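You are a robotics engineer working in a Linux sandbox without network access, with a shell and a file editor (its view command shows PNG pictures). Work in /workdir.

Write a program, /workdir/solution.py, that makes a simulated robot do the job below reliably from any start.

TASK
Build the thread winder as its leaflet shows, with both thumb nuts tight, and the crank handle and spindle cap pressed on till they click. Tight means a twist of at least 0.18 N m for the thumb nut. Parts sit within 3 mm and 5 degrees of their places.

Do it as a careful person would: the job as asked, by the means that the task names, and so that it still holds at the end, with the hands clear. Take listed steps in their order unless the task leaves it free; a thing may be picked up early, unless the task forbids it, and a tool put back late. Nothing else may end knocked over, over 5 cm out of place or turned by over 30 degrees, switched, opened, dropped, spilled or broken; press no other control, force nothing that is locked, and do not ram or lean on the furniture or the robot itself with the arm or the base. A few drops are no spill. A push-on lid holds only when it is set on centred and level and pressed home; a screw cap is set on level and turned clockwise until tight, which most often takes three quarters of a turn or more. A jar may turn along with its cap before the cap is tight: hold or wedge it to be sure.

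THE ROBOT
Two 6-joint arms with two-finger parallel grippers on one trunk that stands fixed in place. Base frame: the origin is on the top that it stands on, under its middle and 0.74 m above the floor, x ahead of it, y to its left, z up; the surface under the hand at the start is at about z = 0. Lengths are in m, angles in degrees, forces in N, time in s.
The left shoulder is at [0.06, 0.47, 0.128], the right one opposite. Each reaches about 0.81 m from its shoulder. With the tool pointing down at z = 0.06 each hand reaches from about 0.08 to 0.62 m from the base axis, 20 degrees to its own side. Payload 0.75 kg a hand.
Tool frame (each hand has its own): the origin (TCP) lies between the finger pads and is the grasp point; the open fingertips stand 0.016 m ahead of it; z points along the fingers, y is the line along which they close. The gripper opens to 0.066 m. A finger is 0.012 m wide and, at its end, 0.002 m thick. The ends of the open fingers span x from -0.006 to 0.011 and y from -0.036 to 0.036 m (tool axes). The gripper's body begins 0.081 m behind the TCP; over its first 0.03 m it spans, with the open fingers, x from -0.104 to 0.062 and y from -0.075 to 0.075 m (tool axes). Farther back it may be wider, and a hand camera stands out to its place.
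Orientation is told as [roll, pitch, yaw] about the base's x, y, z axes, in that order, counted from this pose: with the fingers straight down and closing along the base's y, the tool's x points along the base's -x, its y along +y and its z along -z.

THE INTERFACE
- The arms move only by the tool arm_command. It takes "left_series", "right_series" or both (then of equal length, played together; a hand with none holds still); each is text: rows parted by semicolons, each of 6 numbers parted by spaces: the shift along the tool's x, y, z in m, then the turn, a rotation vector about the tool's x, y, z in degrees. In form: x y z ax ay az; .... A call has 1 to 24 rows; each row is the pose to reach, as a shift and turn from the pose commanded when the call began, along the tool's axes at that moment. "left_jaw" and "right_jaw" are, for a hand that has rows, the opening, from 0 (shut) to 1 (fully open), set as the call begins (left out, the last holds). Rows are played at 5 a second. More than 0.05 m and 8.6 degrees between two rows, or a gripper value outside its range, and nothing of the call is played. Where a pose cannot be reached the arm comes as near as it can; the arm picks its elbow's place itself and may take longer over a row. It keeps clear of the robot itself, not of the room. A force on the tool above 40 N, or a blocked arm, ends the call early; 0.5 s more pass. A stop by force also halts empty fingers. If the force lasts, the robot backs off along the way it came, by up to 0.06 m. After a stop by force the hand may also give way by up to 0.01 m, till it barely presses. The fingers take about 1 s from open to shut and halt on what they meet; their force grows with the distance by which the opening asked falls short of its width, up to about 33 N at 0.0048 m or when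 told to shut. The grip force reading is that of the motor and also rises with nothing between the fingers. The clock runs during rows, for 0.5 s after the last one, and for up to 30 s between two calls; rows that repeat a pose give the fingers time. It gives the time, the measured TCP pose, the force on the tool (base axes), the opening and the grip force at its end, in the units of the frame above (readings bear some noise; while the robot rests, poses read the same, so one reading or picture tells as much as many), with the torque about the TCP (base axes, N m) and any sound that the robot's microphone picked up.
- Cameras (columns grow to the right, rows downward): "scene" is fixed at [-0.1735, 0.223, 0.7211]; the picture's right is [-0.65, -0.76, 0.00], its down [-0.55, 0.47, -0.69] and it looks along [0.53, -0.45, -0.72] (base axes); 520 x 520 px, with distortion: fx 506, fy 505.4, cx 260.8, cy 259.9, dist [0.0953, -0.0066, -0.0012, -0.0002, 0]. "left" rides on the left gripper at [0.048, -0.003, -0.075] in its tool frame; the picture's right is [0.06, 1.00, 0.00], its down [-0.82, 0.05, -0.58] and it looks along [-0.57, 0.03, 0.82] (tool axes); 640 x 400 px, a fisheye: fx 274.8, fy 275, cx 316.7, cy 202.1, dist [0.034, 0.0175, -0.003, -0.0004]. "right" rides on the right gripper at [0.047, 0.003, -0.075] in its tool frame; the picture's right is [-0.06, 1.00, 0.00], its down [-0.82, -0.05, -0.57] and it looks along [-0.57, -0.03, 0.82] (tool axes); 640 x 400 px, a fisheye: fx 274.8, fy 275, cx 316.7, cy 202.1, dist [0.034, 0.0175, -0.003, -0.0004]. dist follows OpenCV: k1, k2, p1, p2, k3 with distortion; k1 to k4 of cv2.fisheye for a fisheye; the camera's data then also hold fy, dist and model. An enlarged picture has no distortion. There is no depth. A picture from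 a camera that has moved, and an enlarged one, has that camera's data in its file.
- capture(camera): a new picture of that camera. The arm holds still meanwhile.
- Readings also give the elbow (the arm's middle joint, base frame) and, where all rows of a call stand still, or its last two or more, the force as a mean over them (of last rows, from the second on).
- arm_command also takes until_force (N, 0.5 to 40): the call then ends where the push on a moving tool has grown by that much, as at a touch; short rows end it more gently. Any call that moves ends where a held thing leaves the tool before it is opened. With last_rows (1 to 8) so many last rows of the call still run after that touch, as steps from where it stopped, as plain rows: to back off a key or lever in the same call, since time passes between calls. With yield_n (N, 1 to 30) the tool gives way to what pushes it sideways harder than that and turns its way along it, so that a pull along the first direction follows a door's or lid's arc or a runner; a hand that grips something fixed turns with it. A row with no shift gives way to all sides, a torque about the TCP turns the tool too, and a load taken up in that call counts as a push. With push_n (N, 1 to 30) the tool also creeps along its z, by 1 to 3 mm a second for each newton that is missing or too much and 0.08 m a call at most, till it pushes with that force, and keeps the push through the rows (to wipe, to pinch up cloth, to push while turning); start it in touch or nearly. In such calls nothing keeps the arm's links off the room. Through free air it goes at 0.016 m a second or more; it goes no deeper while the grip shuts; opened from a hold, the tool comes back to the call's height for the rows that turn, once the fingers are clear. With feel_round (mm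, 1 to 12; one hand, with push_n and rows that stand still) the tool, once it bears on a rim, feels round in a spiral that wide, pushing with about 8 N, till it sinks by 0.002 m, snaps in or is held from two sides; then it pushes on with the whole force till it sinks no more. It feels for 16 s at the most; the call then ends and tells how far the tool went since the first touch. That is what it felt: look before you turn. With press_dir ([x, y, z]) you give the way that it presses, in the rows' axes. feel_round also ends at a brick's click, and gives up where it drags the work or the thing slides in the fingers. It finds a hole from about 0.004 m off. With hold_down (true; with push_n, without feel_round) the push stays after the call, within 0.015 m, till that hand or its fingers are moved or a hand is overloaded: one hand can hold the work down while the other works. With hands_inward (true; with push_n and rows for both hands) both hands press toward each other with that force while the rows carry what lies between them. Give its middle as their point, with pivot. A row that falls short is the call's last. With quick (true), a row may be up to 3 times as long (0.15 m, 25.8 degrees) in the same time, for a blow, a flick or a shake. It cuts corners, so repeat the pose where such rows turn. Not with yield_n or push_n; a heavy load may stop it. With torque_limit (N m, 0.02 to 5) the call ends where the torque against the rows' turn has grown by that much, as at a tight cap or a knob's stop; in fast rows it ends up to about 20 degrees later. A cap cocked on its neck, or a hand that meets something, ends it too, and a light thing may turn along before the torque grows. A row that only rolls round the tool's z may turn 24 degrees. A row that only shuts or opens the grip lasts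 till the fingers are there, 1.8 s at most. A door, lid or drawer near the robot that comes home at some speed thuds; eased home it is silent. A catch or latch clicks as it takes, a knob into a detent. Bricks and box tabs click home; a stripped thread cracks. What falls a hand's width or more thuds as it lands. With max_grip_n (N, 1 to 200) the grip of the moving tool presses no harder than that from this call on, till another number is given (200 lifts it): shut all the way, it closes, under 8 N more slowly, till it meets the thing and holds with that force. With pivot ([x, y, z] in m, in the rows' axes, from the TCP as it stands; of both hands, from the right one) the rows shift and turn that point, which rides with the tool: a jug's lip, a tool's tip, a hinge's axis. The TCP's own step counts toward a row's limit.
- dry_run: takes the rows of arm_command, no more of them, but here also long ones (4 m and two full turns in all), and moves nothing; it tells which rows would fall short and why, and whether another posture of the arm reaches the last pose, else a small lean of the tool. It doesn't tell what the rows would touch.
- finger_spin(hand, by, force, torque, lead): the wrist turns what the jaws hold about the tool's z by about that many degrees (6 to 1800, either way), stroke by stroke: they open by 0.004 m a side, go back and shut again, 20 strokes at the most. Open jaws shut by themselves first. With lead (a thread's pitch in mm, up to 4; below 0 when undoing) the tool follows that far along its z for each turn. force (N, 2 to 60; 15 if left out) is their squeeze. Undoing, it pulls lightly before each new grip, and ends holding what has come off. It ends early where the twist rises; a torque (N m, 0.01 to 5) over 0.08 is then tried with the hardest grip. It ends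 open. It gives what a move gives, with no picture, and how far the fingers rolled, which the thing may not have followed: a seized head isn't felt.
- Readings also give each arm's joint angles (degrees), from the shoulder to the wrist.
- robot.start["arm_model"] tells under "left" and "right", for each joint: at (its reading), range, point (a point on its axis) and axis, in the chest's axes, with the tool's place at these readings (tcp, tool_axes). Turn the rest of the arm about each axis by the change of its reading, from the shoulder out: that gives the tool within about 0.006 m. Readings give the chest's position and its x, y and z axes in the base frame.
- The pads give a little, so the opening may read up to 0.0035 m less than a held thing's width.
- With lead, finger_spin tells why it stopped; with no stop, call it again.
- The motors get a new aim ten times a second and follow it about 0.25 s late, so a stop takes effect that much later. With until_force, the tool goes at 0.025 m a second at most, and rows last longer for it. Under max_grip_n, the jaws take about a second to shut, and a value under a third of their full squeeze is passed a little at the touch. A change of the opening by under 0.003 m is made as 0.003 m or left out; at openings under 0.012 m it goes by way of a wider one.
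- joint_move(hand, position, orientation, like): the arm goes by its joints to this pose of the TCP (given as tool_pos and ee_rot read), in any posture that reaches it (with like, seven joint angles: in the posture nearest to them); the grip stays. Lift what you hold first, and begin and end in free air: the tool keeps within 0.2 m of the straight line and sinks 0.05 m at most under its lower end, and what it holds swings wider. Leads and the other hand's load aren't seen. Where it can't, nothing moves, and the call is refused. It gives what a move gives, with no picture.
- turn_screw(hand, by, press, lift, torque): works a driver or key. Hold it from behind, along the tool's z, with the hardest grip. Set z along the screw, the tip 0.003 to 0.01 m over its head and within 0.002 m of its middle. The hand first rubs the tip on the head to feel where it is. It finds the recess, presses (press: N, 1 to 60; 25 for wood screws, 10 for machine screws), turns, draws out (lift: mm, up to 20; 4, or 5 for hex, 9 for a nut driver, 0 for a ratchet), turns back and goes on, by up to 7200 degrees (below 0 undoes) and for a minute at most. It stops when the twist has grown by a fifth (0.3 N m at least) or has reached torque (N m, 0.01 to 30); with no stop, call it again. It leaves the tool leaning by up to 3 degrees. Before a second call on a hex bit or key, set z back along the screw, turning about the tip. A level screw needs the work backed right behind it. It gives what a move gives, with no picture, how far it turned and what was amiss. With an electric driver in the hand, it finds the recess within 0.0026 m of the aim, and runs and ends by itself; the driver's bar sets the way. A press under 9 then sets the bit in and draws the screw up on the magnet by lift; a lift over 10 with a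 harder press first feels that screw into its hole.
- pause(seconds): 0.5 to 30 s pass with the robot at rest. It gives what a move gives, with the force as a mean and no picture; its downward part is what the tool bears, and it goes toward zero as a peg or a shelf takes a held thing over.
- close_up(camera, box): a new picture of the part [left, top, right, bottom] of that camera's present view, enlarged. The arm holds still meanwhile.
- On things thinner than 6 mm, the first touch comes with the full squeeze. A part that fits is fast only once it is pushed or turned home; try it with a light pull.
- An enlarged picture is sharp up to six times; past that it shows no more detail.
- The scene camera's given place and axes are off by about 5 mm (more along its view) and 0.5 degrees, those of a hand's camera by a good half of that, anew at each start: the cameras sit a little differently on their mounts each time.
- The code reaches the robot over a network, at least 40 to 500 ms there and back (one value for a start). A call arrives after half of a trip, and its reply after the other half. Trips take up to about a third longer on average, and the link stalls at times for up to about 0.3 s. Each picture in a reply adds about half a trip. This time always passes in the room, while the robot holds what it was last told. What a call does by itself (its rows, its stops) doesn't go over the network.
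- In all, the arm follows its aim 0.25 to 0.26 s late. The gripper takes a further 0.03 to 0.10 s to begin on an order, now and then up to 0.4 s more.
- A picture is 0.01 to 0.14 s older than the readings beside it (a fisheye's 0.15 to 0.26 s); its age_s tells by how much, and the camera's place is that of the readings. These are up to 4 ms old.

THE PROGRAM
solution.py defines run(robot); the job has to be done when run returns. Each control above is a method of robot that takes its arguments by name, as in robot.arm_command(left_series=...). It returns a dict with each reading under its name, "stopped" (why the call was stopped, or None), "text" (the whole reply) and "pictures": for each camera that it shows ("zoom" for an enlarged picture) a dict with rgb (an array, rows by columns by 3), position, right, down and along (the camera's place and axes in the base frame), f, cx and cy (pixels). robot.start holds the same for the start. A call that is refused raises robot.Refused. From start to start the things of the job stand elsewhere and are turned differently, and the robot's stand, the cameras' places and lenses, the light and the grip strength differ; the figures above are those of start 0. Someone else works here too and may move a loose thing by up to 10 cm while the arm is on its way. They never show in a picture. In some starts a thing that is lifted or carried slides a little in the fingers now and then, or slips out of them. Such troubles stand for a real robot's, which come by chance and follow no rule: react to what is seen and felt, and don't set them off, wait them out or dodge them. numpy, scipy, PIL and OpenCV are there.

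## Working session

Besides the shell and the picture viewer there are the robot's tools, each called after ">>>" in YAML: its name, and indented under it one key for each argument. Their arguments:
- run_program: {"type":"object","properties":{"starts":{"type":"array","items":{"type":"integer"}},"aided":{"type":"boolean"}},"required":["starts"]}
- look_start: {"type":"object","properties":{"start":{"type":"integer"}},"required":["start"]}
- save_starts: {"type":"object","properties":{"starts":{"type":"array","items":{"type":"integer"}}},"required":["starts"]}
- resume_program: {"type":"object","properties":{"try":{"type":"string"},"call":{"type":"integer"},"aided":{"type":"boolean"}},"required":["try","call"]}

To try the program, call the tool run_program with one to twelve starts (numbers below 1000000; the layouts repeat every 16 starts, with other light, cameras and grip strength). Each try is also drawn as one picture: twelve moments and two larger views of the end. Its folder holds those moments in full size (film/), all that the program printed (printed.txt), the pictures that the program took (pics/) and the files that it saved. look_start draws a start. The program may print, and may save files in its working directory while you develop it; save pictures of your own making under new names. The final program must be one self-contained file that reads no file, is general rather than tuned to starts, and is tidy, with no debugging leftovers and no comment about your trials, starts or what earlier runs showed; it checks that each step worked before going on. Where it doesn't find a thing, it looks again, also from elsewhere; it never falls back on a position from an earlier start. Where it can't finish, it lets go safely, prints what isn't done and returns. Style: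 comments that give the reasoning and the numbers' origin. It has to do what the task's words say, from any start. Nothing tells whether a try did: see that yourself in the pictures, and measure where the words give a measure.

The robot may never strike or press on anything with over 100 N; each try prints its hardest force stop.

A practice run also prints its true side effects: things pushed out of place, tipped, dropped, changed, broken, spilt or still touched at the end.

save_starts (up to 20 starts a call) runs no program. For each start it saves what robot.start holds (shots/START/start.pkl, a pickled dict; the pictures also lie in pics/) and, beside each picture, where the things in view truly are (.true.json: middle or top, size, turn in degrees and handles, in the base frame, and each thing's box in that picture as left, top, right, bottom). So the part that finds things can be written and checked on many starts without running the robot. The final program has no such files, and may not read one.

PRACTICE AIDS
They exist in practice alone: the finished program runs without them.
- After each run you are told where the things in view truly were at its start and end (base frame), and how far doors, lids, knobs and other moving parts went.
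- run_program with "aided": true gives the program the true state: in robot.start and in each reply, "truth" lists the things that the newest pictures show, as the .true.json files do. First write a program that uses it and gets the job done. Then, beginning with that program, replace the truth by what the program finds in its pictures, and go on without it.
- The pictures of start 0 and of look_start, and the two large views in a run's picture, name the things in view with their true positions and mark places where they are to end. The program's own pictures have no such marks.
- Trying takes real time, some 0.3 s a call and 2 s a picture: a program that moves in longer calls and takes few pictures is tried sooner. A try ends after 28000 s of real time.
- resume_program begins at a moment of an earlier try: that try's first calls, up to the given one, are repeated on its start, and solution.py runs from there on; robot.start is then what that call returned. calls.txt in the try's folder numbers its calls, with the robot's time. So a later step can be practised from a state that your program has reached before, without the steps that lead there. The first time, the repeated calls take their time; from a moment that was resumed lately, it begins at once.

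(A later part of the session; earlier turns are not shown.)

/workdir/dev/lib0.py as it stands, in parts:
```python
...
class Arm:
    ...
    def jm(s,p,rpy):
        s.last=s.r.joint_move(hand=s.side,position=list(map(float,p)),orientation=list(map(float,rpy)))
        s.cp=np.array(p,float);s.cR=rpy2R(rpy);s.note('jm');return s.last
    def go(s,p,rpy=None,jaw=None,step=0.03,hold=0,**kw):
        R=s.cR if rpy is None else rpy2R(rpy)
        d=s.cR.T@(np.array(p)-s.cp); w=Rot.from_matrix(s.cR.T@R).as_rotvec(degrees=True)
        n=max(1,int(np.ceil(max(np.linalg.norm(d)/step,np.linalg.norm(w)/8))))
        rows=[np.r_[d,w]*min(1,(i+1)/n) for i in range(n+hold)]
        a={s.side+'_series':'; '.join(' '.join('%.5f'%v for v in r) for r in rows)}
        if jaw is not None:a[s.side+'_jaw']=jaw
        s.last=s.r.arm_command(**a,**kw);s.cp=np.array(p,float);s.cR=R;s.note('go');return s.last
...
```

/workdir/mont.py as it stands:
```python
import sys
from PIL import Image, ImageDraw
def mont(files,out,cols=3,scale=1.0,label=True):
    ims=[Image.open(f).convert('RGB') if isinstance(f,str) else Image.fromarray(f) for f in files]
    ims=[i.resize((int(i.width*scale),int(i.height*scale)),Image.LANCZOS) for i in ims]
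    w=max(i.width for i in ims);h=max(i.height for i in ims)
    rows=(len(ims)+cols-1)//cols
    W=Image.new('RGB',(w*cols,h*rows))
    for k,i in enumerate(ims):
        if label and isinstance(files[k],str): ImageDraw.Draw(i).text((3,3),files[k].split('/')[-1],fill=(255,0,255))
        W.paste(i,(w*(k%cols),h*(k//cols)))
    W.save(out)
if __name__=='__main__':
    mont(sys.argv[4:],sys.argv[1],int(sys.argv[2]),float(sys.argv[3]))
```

```bash
cd /workdir; python3 - <<'E'
import pickle
for s in range(16):
    st=pickle.load(open(f'shots/{s}/start.pkl','rb'));print(s,st['left_tool_pos'],st['left_ee_rot'],st['right_tool_pos'],st['right_ee_rot'],st['chest position'])
E
cat > solution.py <<'E'
import sys; sys.path.insert(0,'/workdir/dev')
from lib0 import *
def run(robot):
    a=Arm(robot,'right'); out=[]
    B=np.array([t for t in robot.start['truth'] if t['name']=='winder base'][0]['centre'])
    l=Arm(robot,'left'); l.jm([0.2,0.4,0.28],[0,0,0])
    def shot(tag,boxes=()):
        r=robot.pause(seconds=0.5)
        out.append((tag,r,[robot.capture(camera='right')['pictures']['right']]+[robot.close_up(camera='right',box=b)['pictures']['zoom'] for b in boxes]))
    for p,rpy in (([0.27,-0.22,0.27],[0,15,0]),([0.27,-0.45,0.27],[0,15,0]),([0.27,-0.02,0.25],[0,10,0])):
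        a.jm(p,rpy);shot('survey',[[140,40,500,400]])
    a.jm([0.33,-0.22,0.25],[0,-10,0]);shot('leaf')
    for yaw,dy,tilt in ((-90,0.05,0),(90,-0.05,0),(0,0,0),(-60,0.06,20)):
        a.jm([B[0]-(0.02 if yaw==0 else 0),B[1]+dy,0.15],[0,tilt,yaw]);shot('calib',[[190,90,450,350]] if yaw==90 else [])
    a.go(a.cp,jaw=0.3,hold=6);shot('fing',[[190,90,450,350]])
    pickle.dump((robot.start,out),open('out.pkl','wb'))
E
```

```text
0 [0.2878, 0.0007, 0.2125] [1.2, 0.6, -0.5] [0.3247, -0.3279, 0.322] [-0.5, 0.9, 0.1] [0.0001, -0.0001, 0.128]
1 [0.3942, 0.469, 0.2021] [0.1, 1.1, -0.2] [0.3393, -0.4488, 0.3378] [-0.2, 1.0, -0.4] [-0.0001, 0.0, 0.128]
2 [0.2873, -0.0081, 0.2126] [1.2, 0.6, -0.5] [0.2655, -0.4053, 0.2555] [-0.3, 1.0, 0.0] [0.0002, 0.0, 0.1279]
3 [0.2873, 0.0166, 0.2126] [1.2, 0.6, -0.4] [0.3245, -0.306, 0.2542] [-0.6, 0.9, 0.1] [0.0002, -0.0001, 0.128]
4 [0.3942, 0.4699, 0.202] [0.0, 1.1, -0.4] [0.3306, -0.4369, 0.3107] [-0.2, 1.0, 0.0] [0.0001, -0.0002, 0.1281]
5 [0.3959, 0.4715, 0.264] [0.0, 1.0, 0.0] [0.3707, -0.4596, 0.2702] [-0.2, 1.0, -0.5] [-0.0001, -0.0, 0.1279]
6 [0.2874, 0.0035, 0.2126] [1.2, 0.7, -0.4] [0.2658, -0.3238, 0.3204] [-0.6, 0.8, 0.2] [-0.0, 0.0001, 0.1278]
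7 [0.3944, 0.4693, 0.2023] [0.1, 1.1, -0.2] [0.3295, -0.3436, 0.3097] [-0.5, 0.9, 0.2] [0.0, 0.0001, 0.128]
8 [0.3954, 0.4713, 0.2374] [0.0, 1.1, 0.1] [0.3627, -0.3801, 0.2443] [-0.4, 1.0, 0.0] [-0.0002, -0.0001, 0.1279]
9 [0.396, 0.4686, 0.2629] [0.1, 1.1, 0.0] [0.3834, -0.3973, 0.2702] [-0.3, 1.0, 0.1] [-0.0, 0.0001, 0.128]
10 [0.2883, -0.0051, 0.2107] [1.2, 0.6, -0.4] [0.3197, -0.3646, 0.333] [-0.3, 0.8, 0.0] [0.0001, -0.0, 0.1279]
11 [0.3949, 0.4684, 0.2376] [0.1, 1.2, 0.0] [0.3439, -0.4312, 0.2444] [-0.1, 0.9, 0.0] [-0.0001, -0.0, 0.1279]
12 [0.2878, 0.0003, 0.2129] [1.2, 0.5, -0.4] [0.3005, -0.2919, 0.3324] [-0.6, 0.9, 0.1] [-0.0001, 0.0003, 0.128]
13 [0.3959, 0.4705, 0.2715] [0.0, 1.1, -0.2] [0.325, -0.3075, 0.2789] [-0.5, 0.9, 0.2] [0.0001, 0.0001, 0.128]
14 [0.3943, 0.4684, 0.202] [0.1, 1.1, 0.0] [0.293, -0.3446, 0.3323] [-0.4, 0.8, 0.0] [-0.0001, 0.0, 0.1281]
15 [0.2877, -0.0001, 0.2124] [1.2, 0.6, -0.4] [0.3276, -0.4869, 0.3141] [0.0, 1.0, 0.0] [-0.0, -0.0, 0.1279]
```

>>> run_program:
  starts: [16,17,18,19,20,21,22,23]
  aided: true

```text
start 16: the program ran to its end; ended at 39 s after 33 calls; force stops 0; side effects: none; picture: runs/014_start16/film.png
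truly, at the start (base frame, m): winder base middle [0.246, -0.223, 0.033], turned -101.0 degrees; large red gear middle [0.157, 0.03, 0.026], turned -95.0 degrees; white gear middle [0.327, 0.009, 0.006], turned -65.0 degrees; green spindle gear middle [0.442, 0.055, 0.05], turned -77.0 degrees; bridge plate middle [0.389, -0.218, 0.014], turned -87.0 degrees; spacer sleeve middle [0.363, -0.074, 0.009], turned -73.0 degrees; spacer sleeve middle [0.388, 0.004, 0.009], turned -67.0 degrees; empty yellow core middle [0.266, -0.422, 0.031], turned -99.0 degrees; thread guide middle [0.365, -0.382, 0.036], turned -119.0 degrees; tension disc middle [0.454, -0.262, 0.005], turned -91.0 degrees; tension disc middle [0.375, -0.466, 0.005], turned -123.0 degrees; teal thread spool middle [0.453, -0.486, 0.046], turned -101.0 degrees; thumb nut middle [0.411, -0.051, 0.007], turned 81.0 degrees; thumb nut middle [0.452, -0.197, 0.007], turned 90.0 degrees; crank handle middle [0.218, -0.508, 0.019], turned -63.0 degrees; spindle cap middle [0.197, -0.446, 0.008], turned 109.0 degrees
truly, at the end (base frame, m): winder base middle [0.246, -0.223, 0.033], turned -101.0 degrees; large red gear middle [0.157, 0.03, 0.026], turned -95.0 degrees; white gear middle [0.327, 0.009, 0.006], turned -65.0 degrees; green spindle gear middle [0.442, 0.055, 0.05], turned -77.0 degrees; bridge plate middle [0.389, -0.218, 0.014], turned -87.0 degrees; spacer sleeve middle [0.363, -0.074, 0.009], turned -73.0 degrees; spacer sleeve middle [0.388, 0.004, 0.009], turned -67.0 degrees; empty yellow core middle [0.266, -0.422, 0.031], turned -99.0 degrees; thread guide middle [0.365, -0.382, 0.036], turned -119.0 degrees; tension disc middle [0.454, -0.262, 0.005], turned -91.0 degrees;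 tension disc middle [0.375, -0.466, 0.005], turned -123.0 degrees; teal thread spool middle [0.453, -0.486, 0.046], turned -101.0 degrees; thumb nut middle [0.411, -0.051, 0.007], turned 81.0 degrees; thumb nut middle [0.452, -0.197, 0.007], turned 90.0 degrees; crank handle middle [0.218, -0.508, 0.019], turned -63.0 degrees; spindle cap middle [0.197, -0.446, 0.008], turned 109.0 degrees

start 17: the program ran to its end; ended at 37 s after 33 calls; force stops 0; side effects: none; picture: runs/014_start17/film.png
truly, at the start (base frame, m): winder base middle [0.232, -0.229, 0.033], turned -86.0 degrees; large red gear middle [0.237, 0.024, 0.026], turned -104.0 degrees; white gear middle [0.374, 0.034, 0.006], turned -97.0 degrees; green spindle gear middle [0.447, 0.041, 0.05], turned -57.0 degrees; bridge plate middle [0.355, -0.207, 0.014], turned -91.0 degrees; spacer sleeve middle [0.372, -0.061, 0.009], turned -96.0 degrees; spacer sleeve middle [0.453, -0.026, 0.009], turned -95.0 degrees; empty yellow core middle [0.388, -0.411, 0.031], turned -66.0 degrees; thread guide middle [0.329, -0.429, 0.036], turned -60.0 degrees; tension disc middle [0.393, -0.353, 0.005], turned -89.0 degrees; tension disc middle [0.439, -0.303, 0.005], turned -105.0 degrees; teal thread spool middle [0.34, -0.535, 0.046], turned -123.0 degrees; thumb nut middle [0.414, -0.104, 0.007], turned 96.0 degrees; thumb nut middle [0.456, -0.207, 0.007], turned 106.0 degrees; crank handle middle [0.115, -0.337, 0.019], turned -62.0 degrees; spindle cap middle [0.262, -0.494, 0.008], turned 117.0 degrees
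truly, at the end (base frame, m): winder base middle [0.232, -0.229, 0.033], turned -86.0 degrees; large red gear middle [0.237, 0.024, 0.026], turned -104.0 degrees; white gear middle [0.374, 0.034, 0.006], turned -97.0 degrees; green spindle gear middle [0.447, 0.041, 0.05], turned -57.0 degrees; bridge plate middle [0.355, -0.207, 0.014], turned -91.0 degrees; spacer sleeve middle [0.372, -0.061, 0.009], turned -96.0 degrees; spacer sleeve middle [0.453, -0.026, 0.009], turned -95.0 degrees; empty yellow core middle [0.388, -0.411, 0.031], turned -66.0 degrees; thread guide middle [0.329, -0.429, 0.036], turned -60.0 degrees; tension disc middle [0.393, -0.353, 0.005], turned -89.0 degrees; tension disc middle [0.439, -0.303, 0.005], turned -105.0 degrees; teal thread spool middle [0.34, -0.535, 0.046], turned -123.0 degrees; thumb nut middle [0.414, -0.104, 0.007], turned 96.0 degrees; thumb nut middle [0.456, -0.207, 0.007], turned 106.0 degrees; crank handle middle [0.115, -0.337, 0.019], turned -62.0 degrees; spindle cap middle [0.262, -0.494, 0.008], turned 117.0 degrees

start 18: the program ran to its end; ended at 34 s after 33 calls; force stops 0; side effects: none; picture: runs/014_start18/film.png
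truly, at the start (base frame, m): winder base middle [0.25, -0.224, 0.033], turned -82.0 degrees; large red gear middle [0.239, 0.011, 0.026], turned -89.0 degrees; white gear middle [0.361, 0.005, 0.006], turned -87.0 degrees; green spindle gear middle [0.431, 0.037, 0.05], turned -97.0 degrees; bridge plate middle [0.381, -0.154, 0.014], turned -91.0 degrees; spacer sleeve middle [0.442, -0.032, 0.009], turned -100.0 degrees; spacer sleeve middle [0.473, -0.086, 0.009], turned -97.0 degrees; empty yellow core middle [0.317, -0.421, 0.031], turned -110.0 degrees; thread guide middle [0.341, -0.495, 0.036], turned -82.0 degrees; tension disc middle [0.395, -0.373, 0.005], turned -95.0 degrees; tension disc middle [0.433, -0.313, 0.005], turned -97.0 degrees; teal thread spool middle [0.464, -0.412, 0.046], turned -82.0 degrees; thumb nut middle [0.468, -0.125, 0.007], turned 88.0 degrees; thumb nut middle [0.457, -0.194, 0.007], turned 104.0 degrees; crank handle middle [0.197, -0.502, 0.019], turned -86.0 degrees; spindle cap middle [0.263, -0.465, 0.008], turned 91.0 degrees
truly, at the end (base frame, m): winder base middle [0.25, -0.224, 0.033], turned -82.0 degrees; large red gear middle [0.239, 0.011, 0.026], turned -89.0 degrees; white gear middle [0.361, 0.005, 0.006], turned -87.0 degrees; green spindle gear middle [0.431, 0.037, 0.05], turned -97.0 degrees; bridge plate middle [0.381, -0.154, 0.014], turned -91.0 degrees; spacer sleeve middle [0.442, -0.032, 0.009], turned -100.0 degrees; spacer sleeve middle [0.473, -0.086, 0.009], turned -97.0 degrees; empty yellow core middle [0.317, -0.421, 0.031], turned -110.0 degrees; thread guide middle [0.341, -0.495, 0.036], turned -82.0 degrees; tension disc middle [0.395, -0.373, 0.005], turned -95.0 degrees;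 tension disc middle [0.433, -0.313, 0.005], turned -97.0 degrees; teal thread spool middle [0.464, -0.412, 0.046], turned -82.0 degrees; thumb nut middle [0.468, -0.125, 0.007], turned 88.0 degrees; thumb nut middle [0.457, -0.194, 0.007], turned 104.0 degrees; crank handle middle [0.197, -0.502, 0.019], turned -86.0 degrees; spindle cap middle [0.263, -0.465, 0.008], turned 91.0 degrees

start 19: the program ran to its end; ended at 37 s after 33 calls; force stops 0; side effects: none; picture: runs/014_start19/film.png
truly, at the start (base frame, m): winder base middle [0.243, -0.222, 0.033], turned -79.0 degrees; large red gear middle [0.212, 0.0, 0.026], turned -92.0 degrees; white gear middle [0.326, 0.007, 0.006], turned -70.0 degrees; green spindle gear middle [0.463, 0.077, 0.05], turned -59.0 degrees; bridge plate middle [0.399, -0.163, 0.014], turned -88.0 degrees; spacer sleeve middle [0.443, 0.008, 0.009], turned -127.0 degrees; spacer sleeve middle [0.478, -0.071, 0.009], turned -88.0 degrees; empty yellow core middle [0.194, -0.469, 0.031], turned -69.0 degrees; thread guide middle [0.409, -0.462, 0.036], turned -76.0 degrees; tension disc middle [0.467, -0.251, 0.005], turned -77.0 degrees; tension disc middle [0.469, -0.402, 0.005], turned -98.0 degrees; teal thread spool middle [0.379, -0.342, 0.046], turned -54.0 degrees; thumb nut middle [0.464, -0.15, 0.007], turned 81.0 degrees; thumb nut middle [0.472, -0.197, 0.007], turned 87.0 degrees; crank handle middle [0.339, -0.505, 0.019], turned -125.0 degrees; spindle cap middle [0.315, -0.43, 0.008], turned 52.0 degrees
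truly, at the end (base frame, m): winder base middle [0.243, -0.222, 0.033], turned -79.0 degrees; large red gear middle [0.212, 0.0, 0.026], turned -92.0 degrees; white gear middle [0.326, 0.007, 0.006], turned -70.0 degrees; green spindle gear middle [0.463, 0.077, 0.05], turned -59.0 degrees; bridge plate middle [0.399, -0.163, 0.014], turned -88.0 degrees; spacer sleeve middle [0.443, 0.008, 0.009], turned -127.0 degrees; spacer sleeve middle [0.478, -0.071, 0.009], turned -88.0 degrees; empty yellow core middle [0.194, -0.469, 0.031], turned -69.0 degrees; thread guide middle [0.409, -0.462, 0.036], turned -76.0 degrees; tension disc middle [0.467, -0.251, 0.005], turned -77.0 degrees; tension disc middle [0.469, -0.402, 0.005], turned -98.0 degrees; teal thread spool middle [0.379, -0.342, 0.046], turned -54.0 degrees; thumb nut middle [0.464, -0.15, 0.007], turned 81.0 degrees; thumb nut middle [0.472, -0.197, 0.007], turned 87.0 degrees; crank handle middle [0.339, -0.505, 0.019], turned -125.0 degrees; spindle cap middle [0.315, -0.43, 0.008], turned 52.0 degrees

start 20: the program ran to its end; ended at 38 s after 33 calls; force stops 0; side effects: none; picture: runs/014_start20/film.png
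truly, at the start (base frame, m): winder base middle [0.26, -0.235, 0.033], turned -95.0 degrees; large red gear middle [0.213, -0.01, 0.026], turned -105.0 degrees; white gear middle [0.388, 0.006, 0.006], turned -82.0 degrees; green spindle gear middle [0.469, 0.069, 0.05], turned -88.0 degrees; bridge plate middle [0.389, -0.2, 0.014], turned -86.0 degrees; spacer sleeve middle [0.453, -0.009, 0.009], turned -83.0 degrees; spacer sleeve middle [0.33, -0.028, 0.009], turned -56.0 degrees; empty yellow core middle [0.294, -0.457, 0.031], turned -91.0 degrees; thread guide middle [0.421, -0.404, 0.036], turned -55.0 degrees; tension disc middle [0.374, -0.357, 0.005], turned -105.0 degrees; tension disc middle [0.45, -0.34, 0.005], turned -95.0 degrees; teal thread spool middle [0.401, -0.487, 0.046], turned -80.0 degrees; thumb nut middle [0.453, -0.119, 0.007], turned 92.0 degrees; thumb nut middle [0.462, -0.187, 0.007], turned 88.0 degrees; crank handle middle [0.229, -0.479, 0.019], turned -70.0 degrees; spindle cap middle [0.365, -0.413, 0.008], turned 80.0 degrees
truly, at the end (base frame, m): winder base middle [0.26, -0.235, 0.033], turned -95.0 degrees; large red gear middle [0.213, -0.01, 0.026], turned -105.0 degrees; white gear middle [0.388, 0.006, 0.006], turned -82.0 degrees; green spindle gear middle [0.469, 0.069, 0.05], turned -88.0 degrees; bridge plate middle [0.389, -0.2, 0.014], turned -86.0 degrees; spacer sleeve middle [0.453, -0.009, 0.009], turned -83.0 degrees; spacer sleeve middle [0.33, -0.028, 0.009], turned -56.0 degrees; empty yellow core middle [0.294, -0.457, 0.031], turned -91.0 degrees; thread guide middle [0.421, -0.404, 0.036], turned -55.0 degrees; tension disc middle [0.374, -0.357, 0.005], turned -105.0 degrees; tension disc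 middle [0.45, -0.34, 0.005], turned -95.0 degrees; teal thread spool middle [0.401, -0.487, 0.046], turned -80.0 degrees; thumb nut middle [0.453, -0.119, 0.007], turned 92.0 degrees; thumb nut middle [0.462, -0.187, 0.007], turned 88.0 degrees; crank handle middle [0.229, -0.479, 0.019], turned -70.0 degrees; spindle cap middle [0.365, -0.413, 0.008], turned 80.0 degrees

start 21: the program ran to its end; ended at 34 s after 33 calls; force stops 0; side effects: none; picture: runs/014_start21/film.png
truly, at the start (base frame, m): winder base middle [0.238, -0.232, 0.033], turned -95.0 degrees; large red gear middle [0.231, 0.021, 0.026], turned -97.0 degrees; white gear middle [0.389, -0.024, 0.006], turned -114.0 degrees; green spindle gear middle [0.373, 0.077, 0.05], turned -86.0 degrees; bridge plate middle [0.372, -0.196, 0.014], turned -92.0 degrees; spacer sleeve middle [0.461, -0.011, 0.009], turned -93.0 degrees; spacer sleeve middle [0.323, 0.022, 0.009], turned -103.0 degrees; empty yellow core middle [0.256, -0.452, 0.031], turned -92.0 degrees; thread guide middle [0.353, -0.374, 0.036], turned -102.0 degrees; tension disc middle [0.44, -0.289, 0.005], turned -81.0 degrees; tension disc middle [0.383, -0.458, 0.005], turned -112.0 degrees; teal thread spool middle [0.411, -0.403, 0.046], turned -93.0 degrees; thumb nut middle [0.459, -0.131, 0.007], turned 92.0 degrees; thumb nut middle [0.448, -0.219, 0.007], turned 93.0 degrees; crank handle middle [0.186, -0.486, 0.019], turned -117.0 degrees; spindle cap middle [0.3, -0.507, 0.008], turned 79.0 degrees
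truly, at the end (base frame, m): winder base middle [0.238, -0.232, 0.033], turned -95.0 degrees; large red gear middle [0.231, 0.021, 0.026], turned -97.0 degrees; white gear middle [0.389, -0.024, 0.006], turned -114.0 degrees; green spindle gear middle [0.373, 0.077, 0.05], turned -86.0 degrees; bridge plate middle [0.372, -0.196, 0.014], turned -92.0 degrees; spacer sleeve middle [0.461, -0.011, 0.009], turned -93.0 degrees; spacer sleeve middle [0.323, 0.022, 0.009], turned -103.0 degrees; empty yellow core middle [0.256, -0.452, 0.031], turned -92.0 degrees; thread guide middle [0.353, -0.374, 0.036], turned -102.0 degrees; tension disc middle [0.44, -0.289, 0.005], turned -81.0 degrees; tension disc middle [0.383, -0.458, 0.005], turned -112.0 degrees; teal thread spool middle [0.411, -0.403, 0.046], turned -93.0 degrees; thumb nut middle [0.459, -0.131, 0.007], turned 92.0 degrees; thumb nut middle [0.448, -0.219, 0.007], turned 93.0 degrees; crank handle middle [0.186, -0.486, 0.019], turned -117.0 degrees; spindle cap middle [0.3, -0.507, 0.008], turned 79.0 degrees

start 22: the program ran to its end; ended at 39 s after 33 calls; force stops 0; side effects: none; picture: runs/014_start22/film.png
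truly, at the start (base frame, m): winder base middle [0.231, -0.203, 0.033], turned -85.0 degrees; large red gear middle [0.151, 0.032, 0.026], turned -123.0 degrees; white gear middle [0.28, 0.025, 0.006], turned -119.0 degrees; green spindle gear middle [0.435, 0.04, 0.05], turned -94.0 degrees; bridge plate middle [0.374, -0.184, 0.014], turned -102.0 degrees; spacer sleeve middle [0.346, 0.045, 0.009], turned -96.0 degrees; spacer sleeve middle [0.431, -0.034, 0.009], turned -112.0 degrees; empty yellow core middle [0.317, -0.399, 0.031], turned -97.0 degrees; thread guide middle [0.338, -0.446, 0.036], turned -77.0 degrees; tension disc middle [0.463, -0.259, 0.005], turned -92.0 degrees; tension disc middle [0.374, -0.392, 0.005], turned -104.0 degrees; teal thread spool middle [0.438, -0.442, 0.046], turned -123.0 degrees; thumb nut middle [0.462, -0.142, 0.007], turned 88.0 degrees; thumb nut middle [0.448, -0.211, 0.007], turned 96.0 degrees; crank handle middle [0.191, -0.436, 0.019], turned -101.0 degrees; spindle cap middle [0.264, -0.438, 0.008], turned 64.0 degrees
truly, at the end (base frame, m): winder base middle [0.231, -0.203, 0.033], turned -85.0 degrees; large red gear middle [0.151, 0.032, 0.026], turned -123.0 degrees; white gear middle [0.28, 0.025, 0.006], turned -119.0 degrees; green spindle gear middle [0.435, 0.04, 0.05], turned -94.0 degrees; bridge plate middle [0.374, -0.184, 0.014], turned -102.0 degrees; spacer sleeve middle [0.346, 0.045, 0.009], turned -96.0 degrees; spacer sleeve middle [0.431, -0.034, 0.009], turned -112.0 degrees; empty yellow core middle [0.317, -0.399, 0.031], turned -97.0 degrees; thread guide middle [0.338, -0.446, 0.036], turned -77.0 degrees; tension disc middle [0.463, -0.259, 0.005], turned -92.0 degrees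; tension disc middle [0.374, -0.392, 0.005], turned -104.0 degrees; teal thread spool middle [0.438, -0.442, 0.046], turned -123.0 degrees; thumb nut middle [0.462, -0.142, 0.007], turned 88.0 degrees; thumb nut middle [0.448, -0.211, 0.007], turned 96.0 degrees; crank handle middle [0.191, -0.436, 0.019], turned -101.0 degrees; spindle cap middle [0.264, -0.438, 0.008], turned 64.0 degrees

start 23: the program ran to its end; ended at 33 s after 33 calls; force stops 0; side effects: none; picture: runs/014_start23/film.png
truly, at the start (base frame, m): winder base middle [0.221, -0.215, 0.033], turned -75.0 degrees; large red gear middle [0.196, 0.023, 0.026], turned -99.0 degrees; white gear middle [0.336, 0.014, 0.006], turned -100.0 degrees; green spindle gear middle [0.446, 0.085, 0.05], turned -78.0 degrees; bridge plate middle [0.385, -0.201, 0.014], turned -99.0 degrees; spacer sleeve middle [0.433, -0.039, 0.009], turned -102.0 degrees; spacer sleeve middle [0.396, -0.051, 0.009], turned -99.0 degrees; empty yellow core middle [0.414, -0.407, 0.031], turned -93.0 degrees; thread guide middle [0.339, -0.451, 0.036], turned -107.0 degrees; tension disc middle [0.395, -0.347, 0.005], turned -113.0 degrees; tension disc middle [0.463, -0.389, 0.005], turned -82.0 degrees; teal thread spool middle [0.43, -0.474, 0.046], turned -95.0 degrees; thumb nut middle [0.456, -0.149, 0.007], turned 75.0 degrees; thumb nut middle [0.46, -0.207, 0.007], turned 76.0 degrees; crank handle middle [0.226, -0.44, 0.019], turned -76.0 degrees; spindle cap middle [0.296, -0.492, 0.008], turned 86.0 degrees
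truly, at the end (base frame, m): winder base middle [0.221, -0.215, 0.033], turned -75.0 degrees; large red gear middle [0.196, 0.023, 0.026], turned -99.0 degrees; white gear middle [0.336, 0.014, 0.006], turned -100.0 degrees; green spindle gear middle [0.446, 0.085, 0.05], turned -78.0 degrees; bridge plate middle [0.385, -0.201, 0.014], turned -99.0 degrees; spacer sleeve middle [0.433, -0.039, 0.009], turned -102.0 degrees; spacer sleeve middle [0.396, -0.051, 0.009], turned -99.0 degrees; empty yellow core middle [0.414, -0.407, 0.031], turned -93.0 degrees; thread guide middle [0.339, -0.451, 0.036], turned -107.0 degrees; tension disc middle [0.395, -0.347, 0.005], turned -113.0 degrees; tension disc middle [0.463, -0.389, 0.005], turned -82.0 degrees; teal thread spool middle [0.43, -0.474, 0.046], turned -95.0 degrees; thumb nut middle [0.456, -0.149, 0.007], turned 75.0 degrees; thumb nut middle [0.46, -0.207, 0.007], turned 76.0 degrees; crank handle middle [0.226, -0.44, 0.019], turned -76.0 degrees; spindle cap middle [0.296, -0.492, 0.008], turned 86.0 degrees
```

```bash
cd /workdir; python3 - <<'E'
exec(open('/workdir/dev/util.py').read())
ims=[]
for s in (16,19,22):
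    st,out=pickle.load(open(f'/workdir/runs/014_start{s}/out.pkl','rb'))
    ims+=[out[i][2][1]['rgb'] for i in (2,0,1)]
mont(ims,'/tmp/a.png',cols=3,scale=0.9)
ims=[out[i][2][0]['rgb'] for i in range(9)]
mont(ims,'/tmp/b.png',cols=3,scale=0.9)
E
```

```text
(no output)
```

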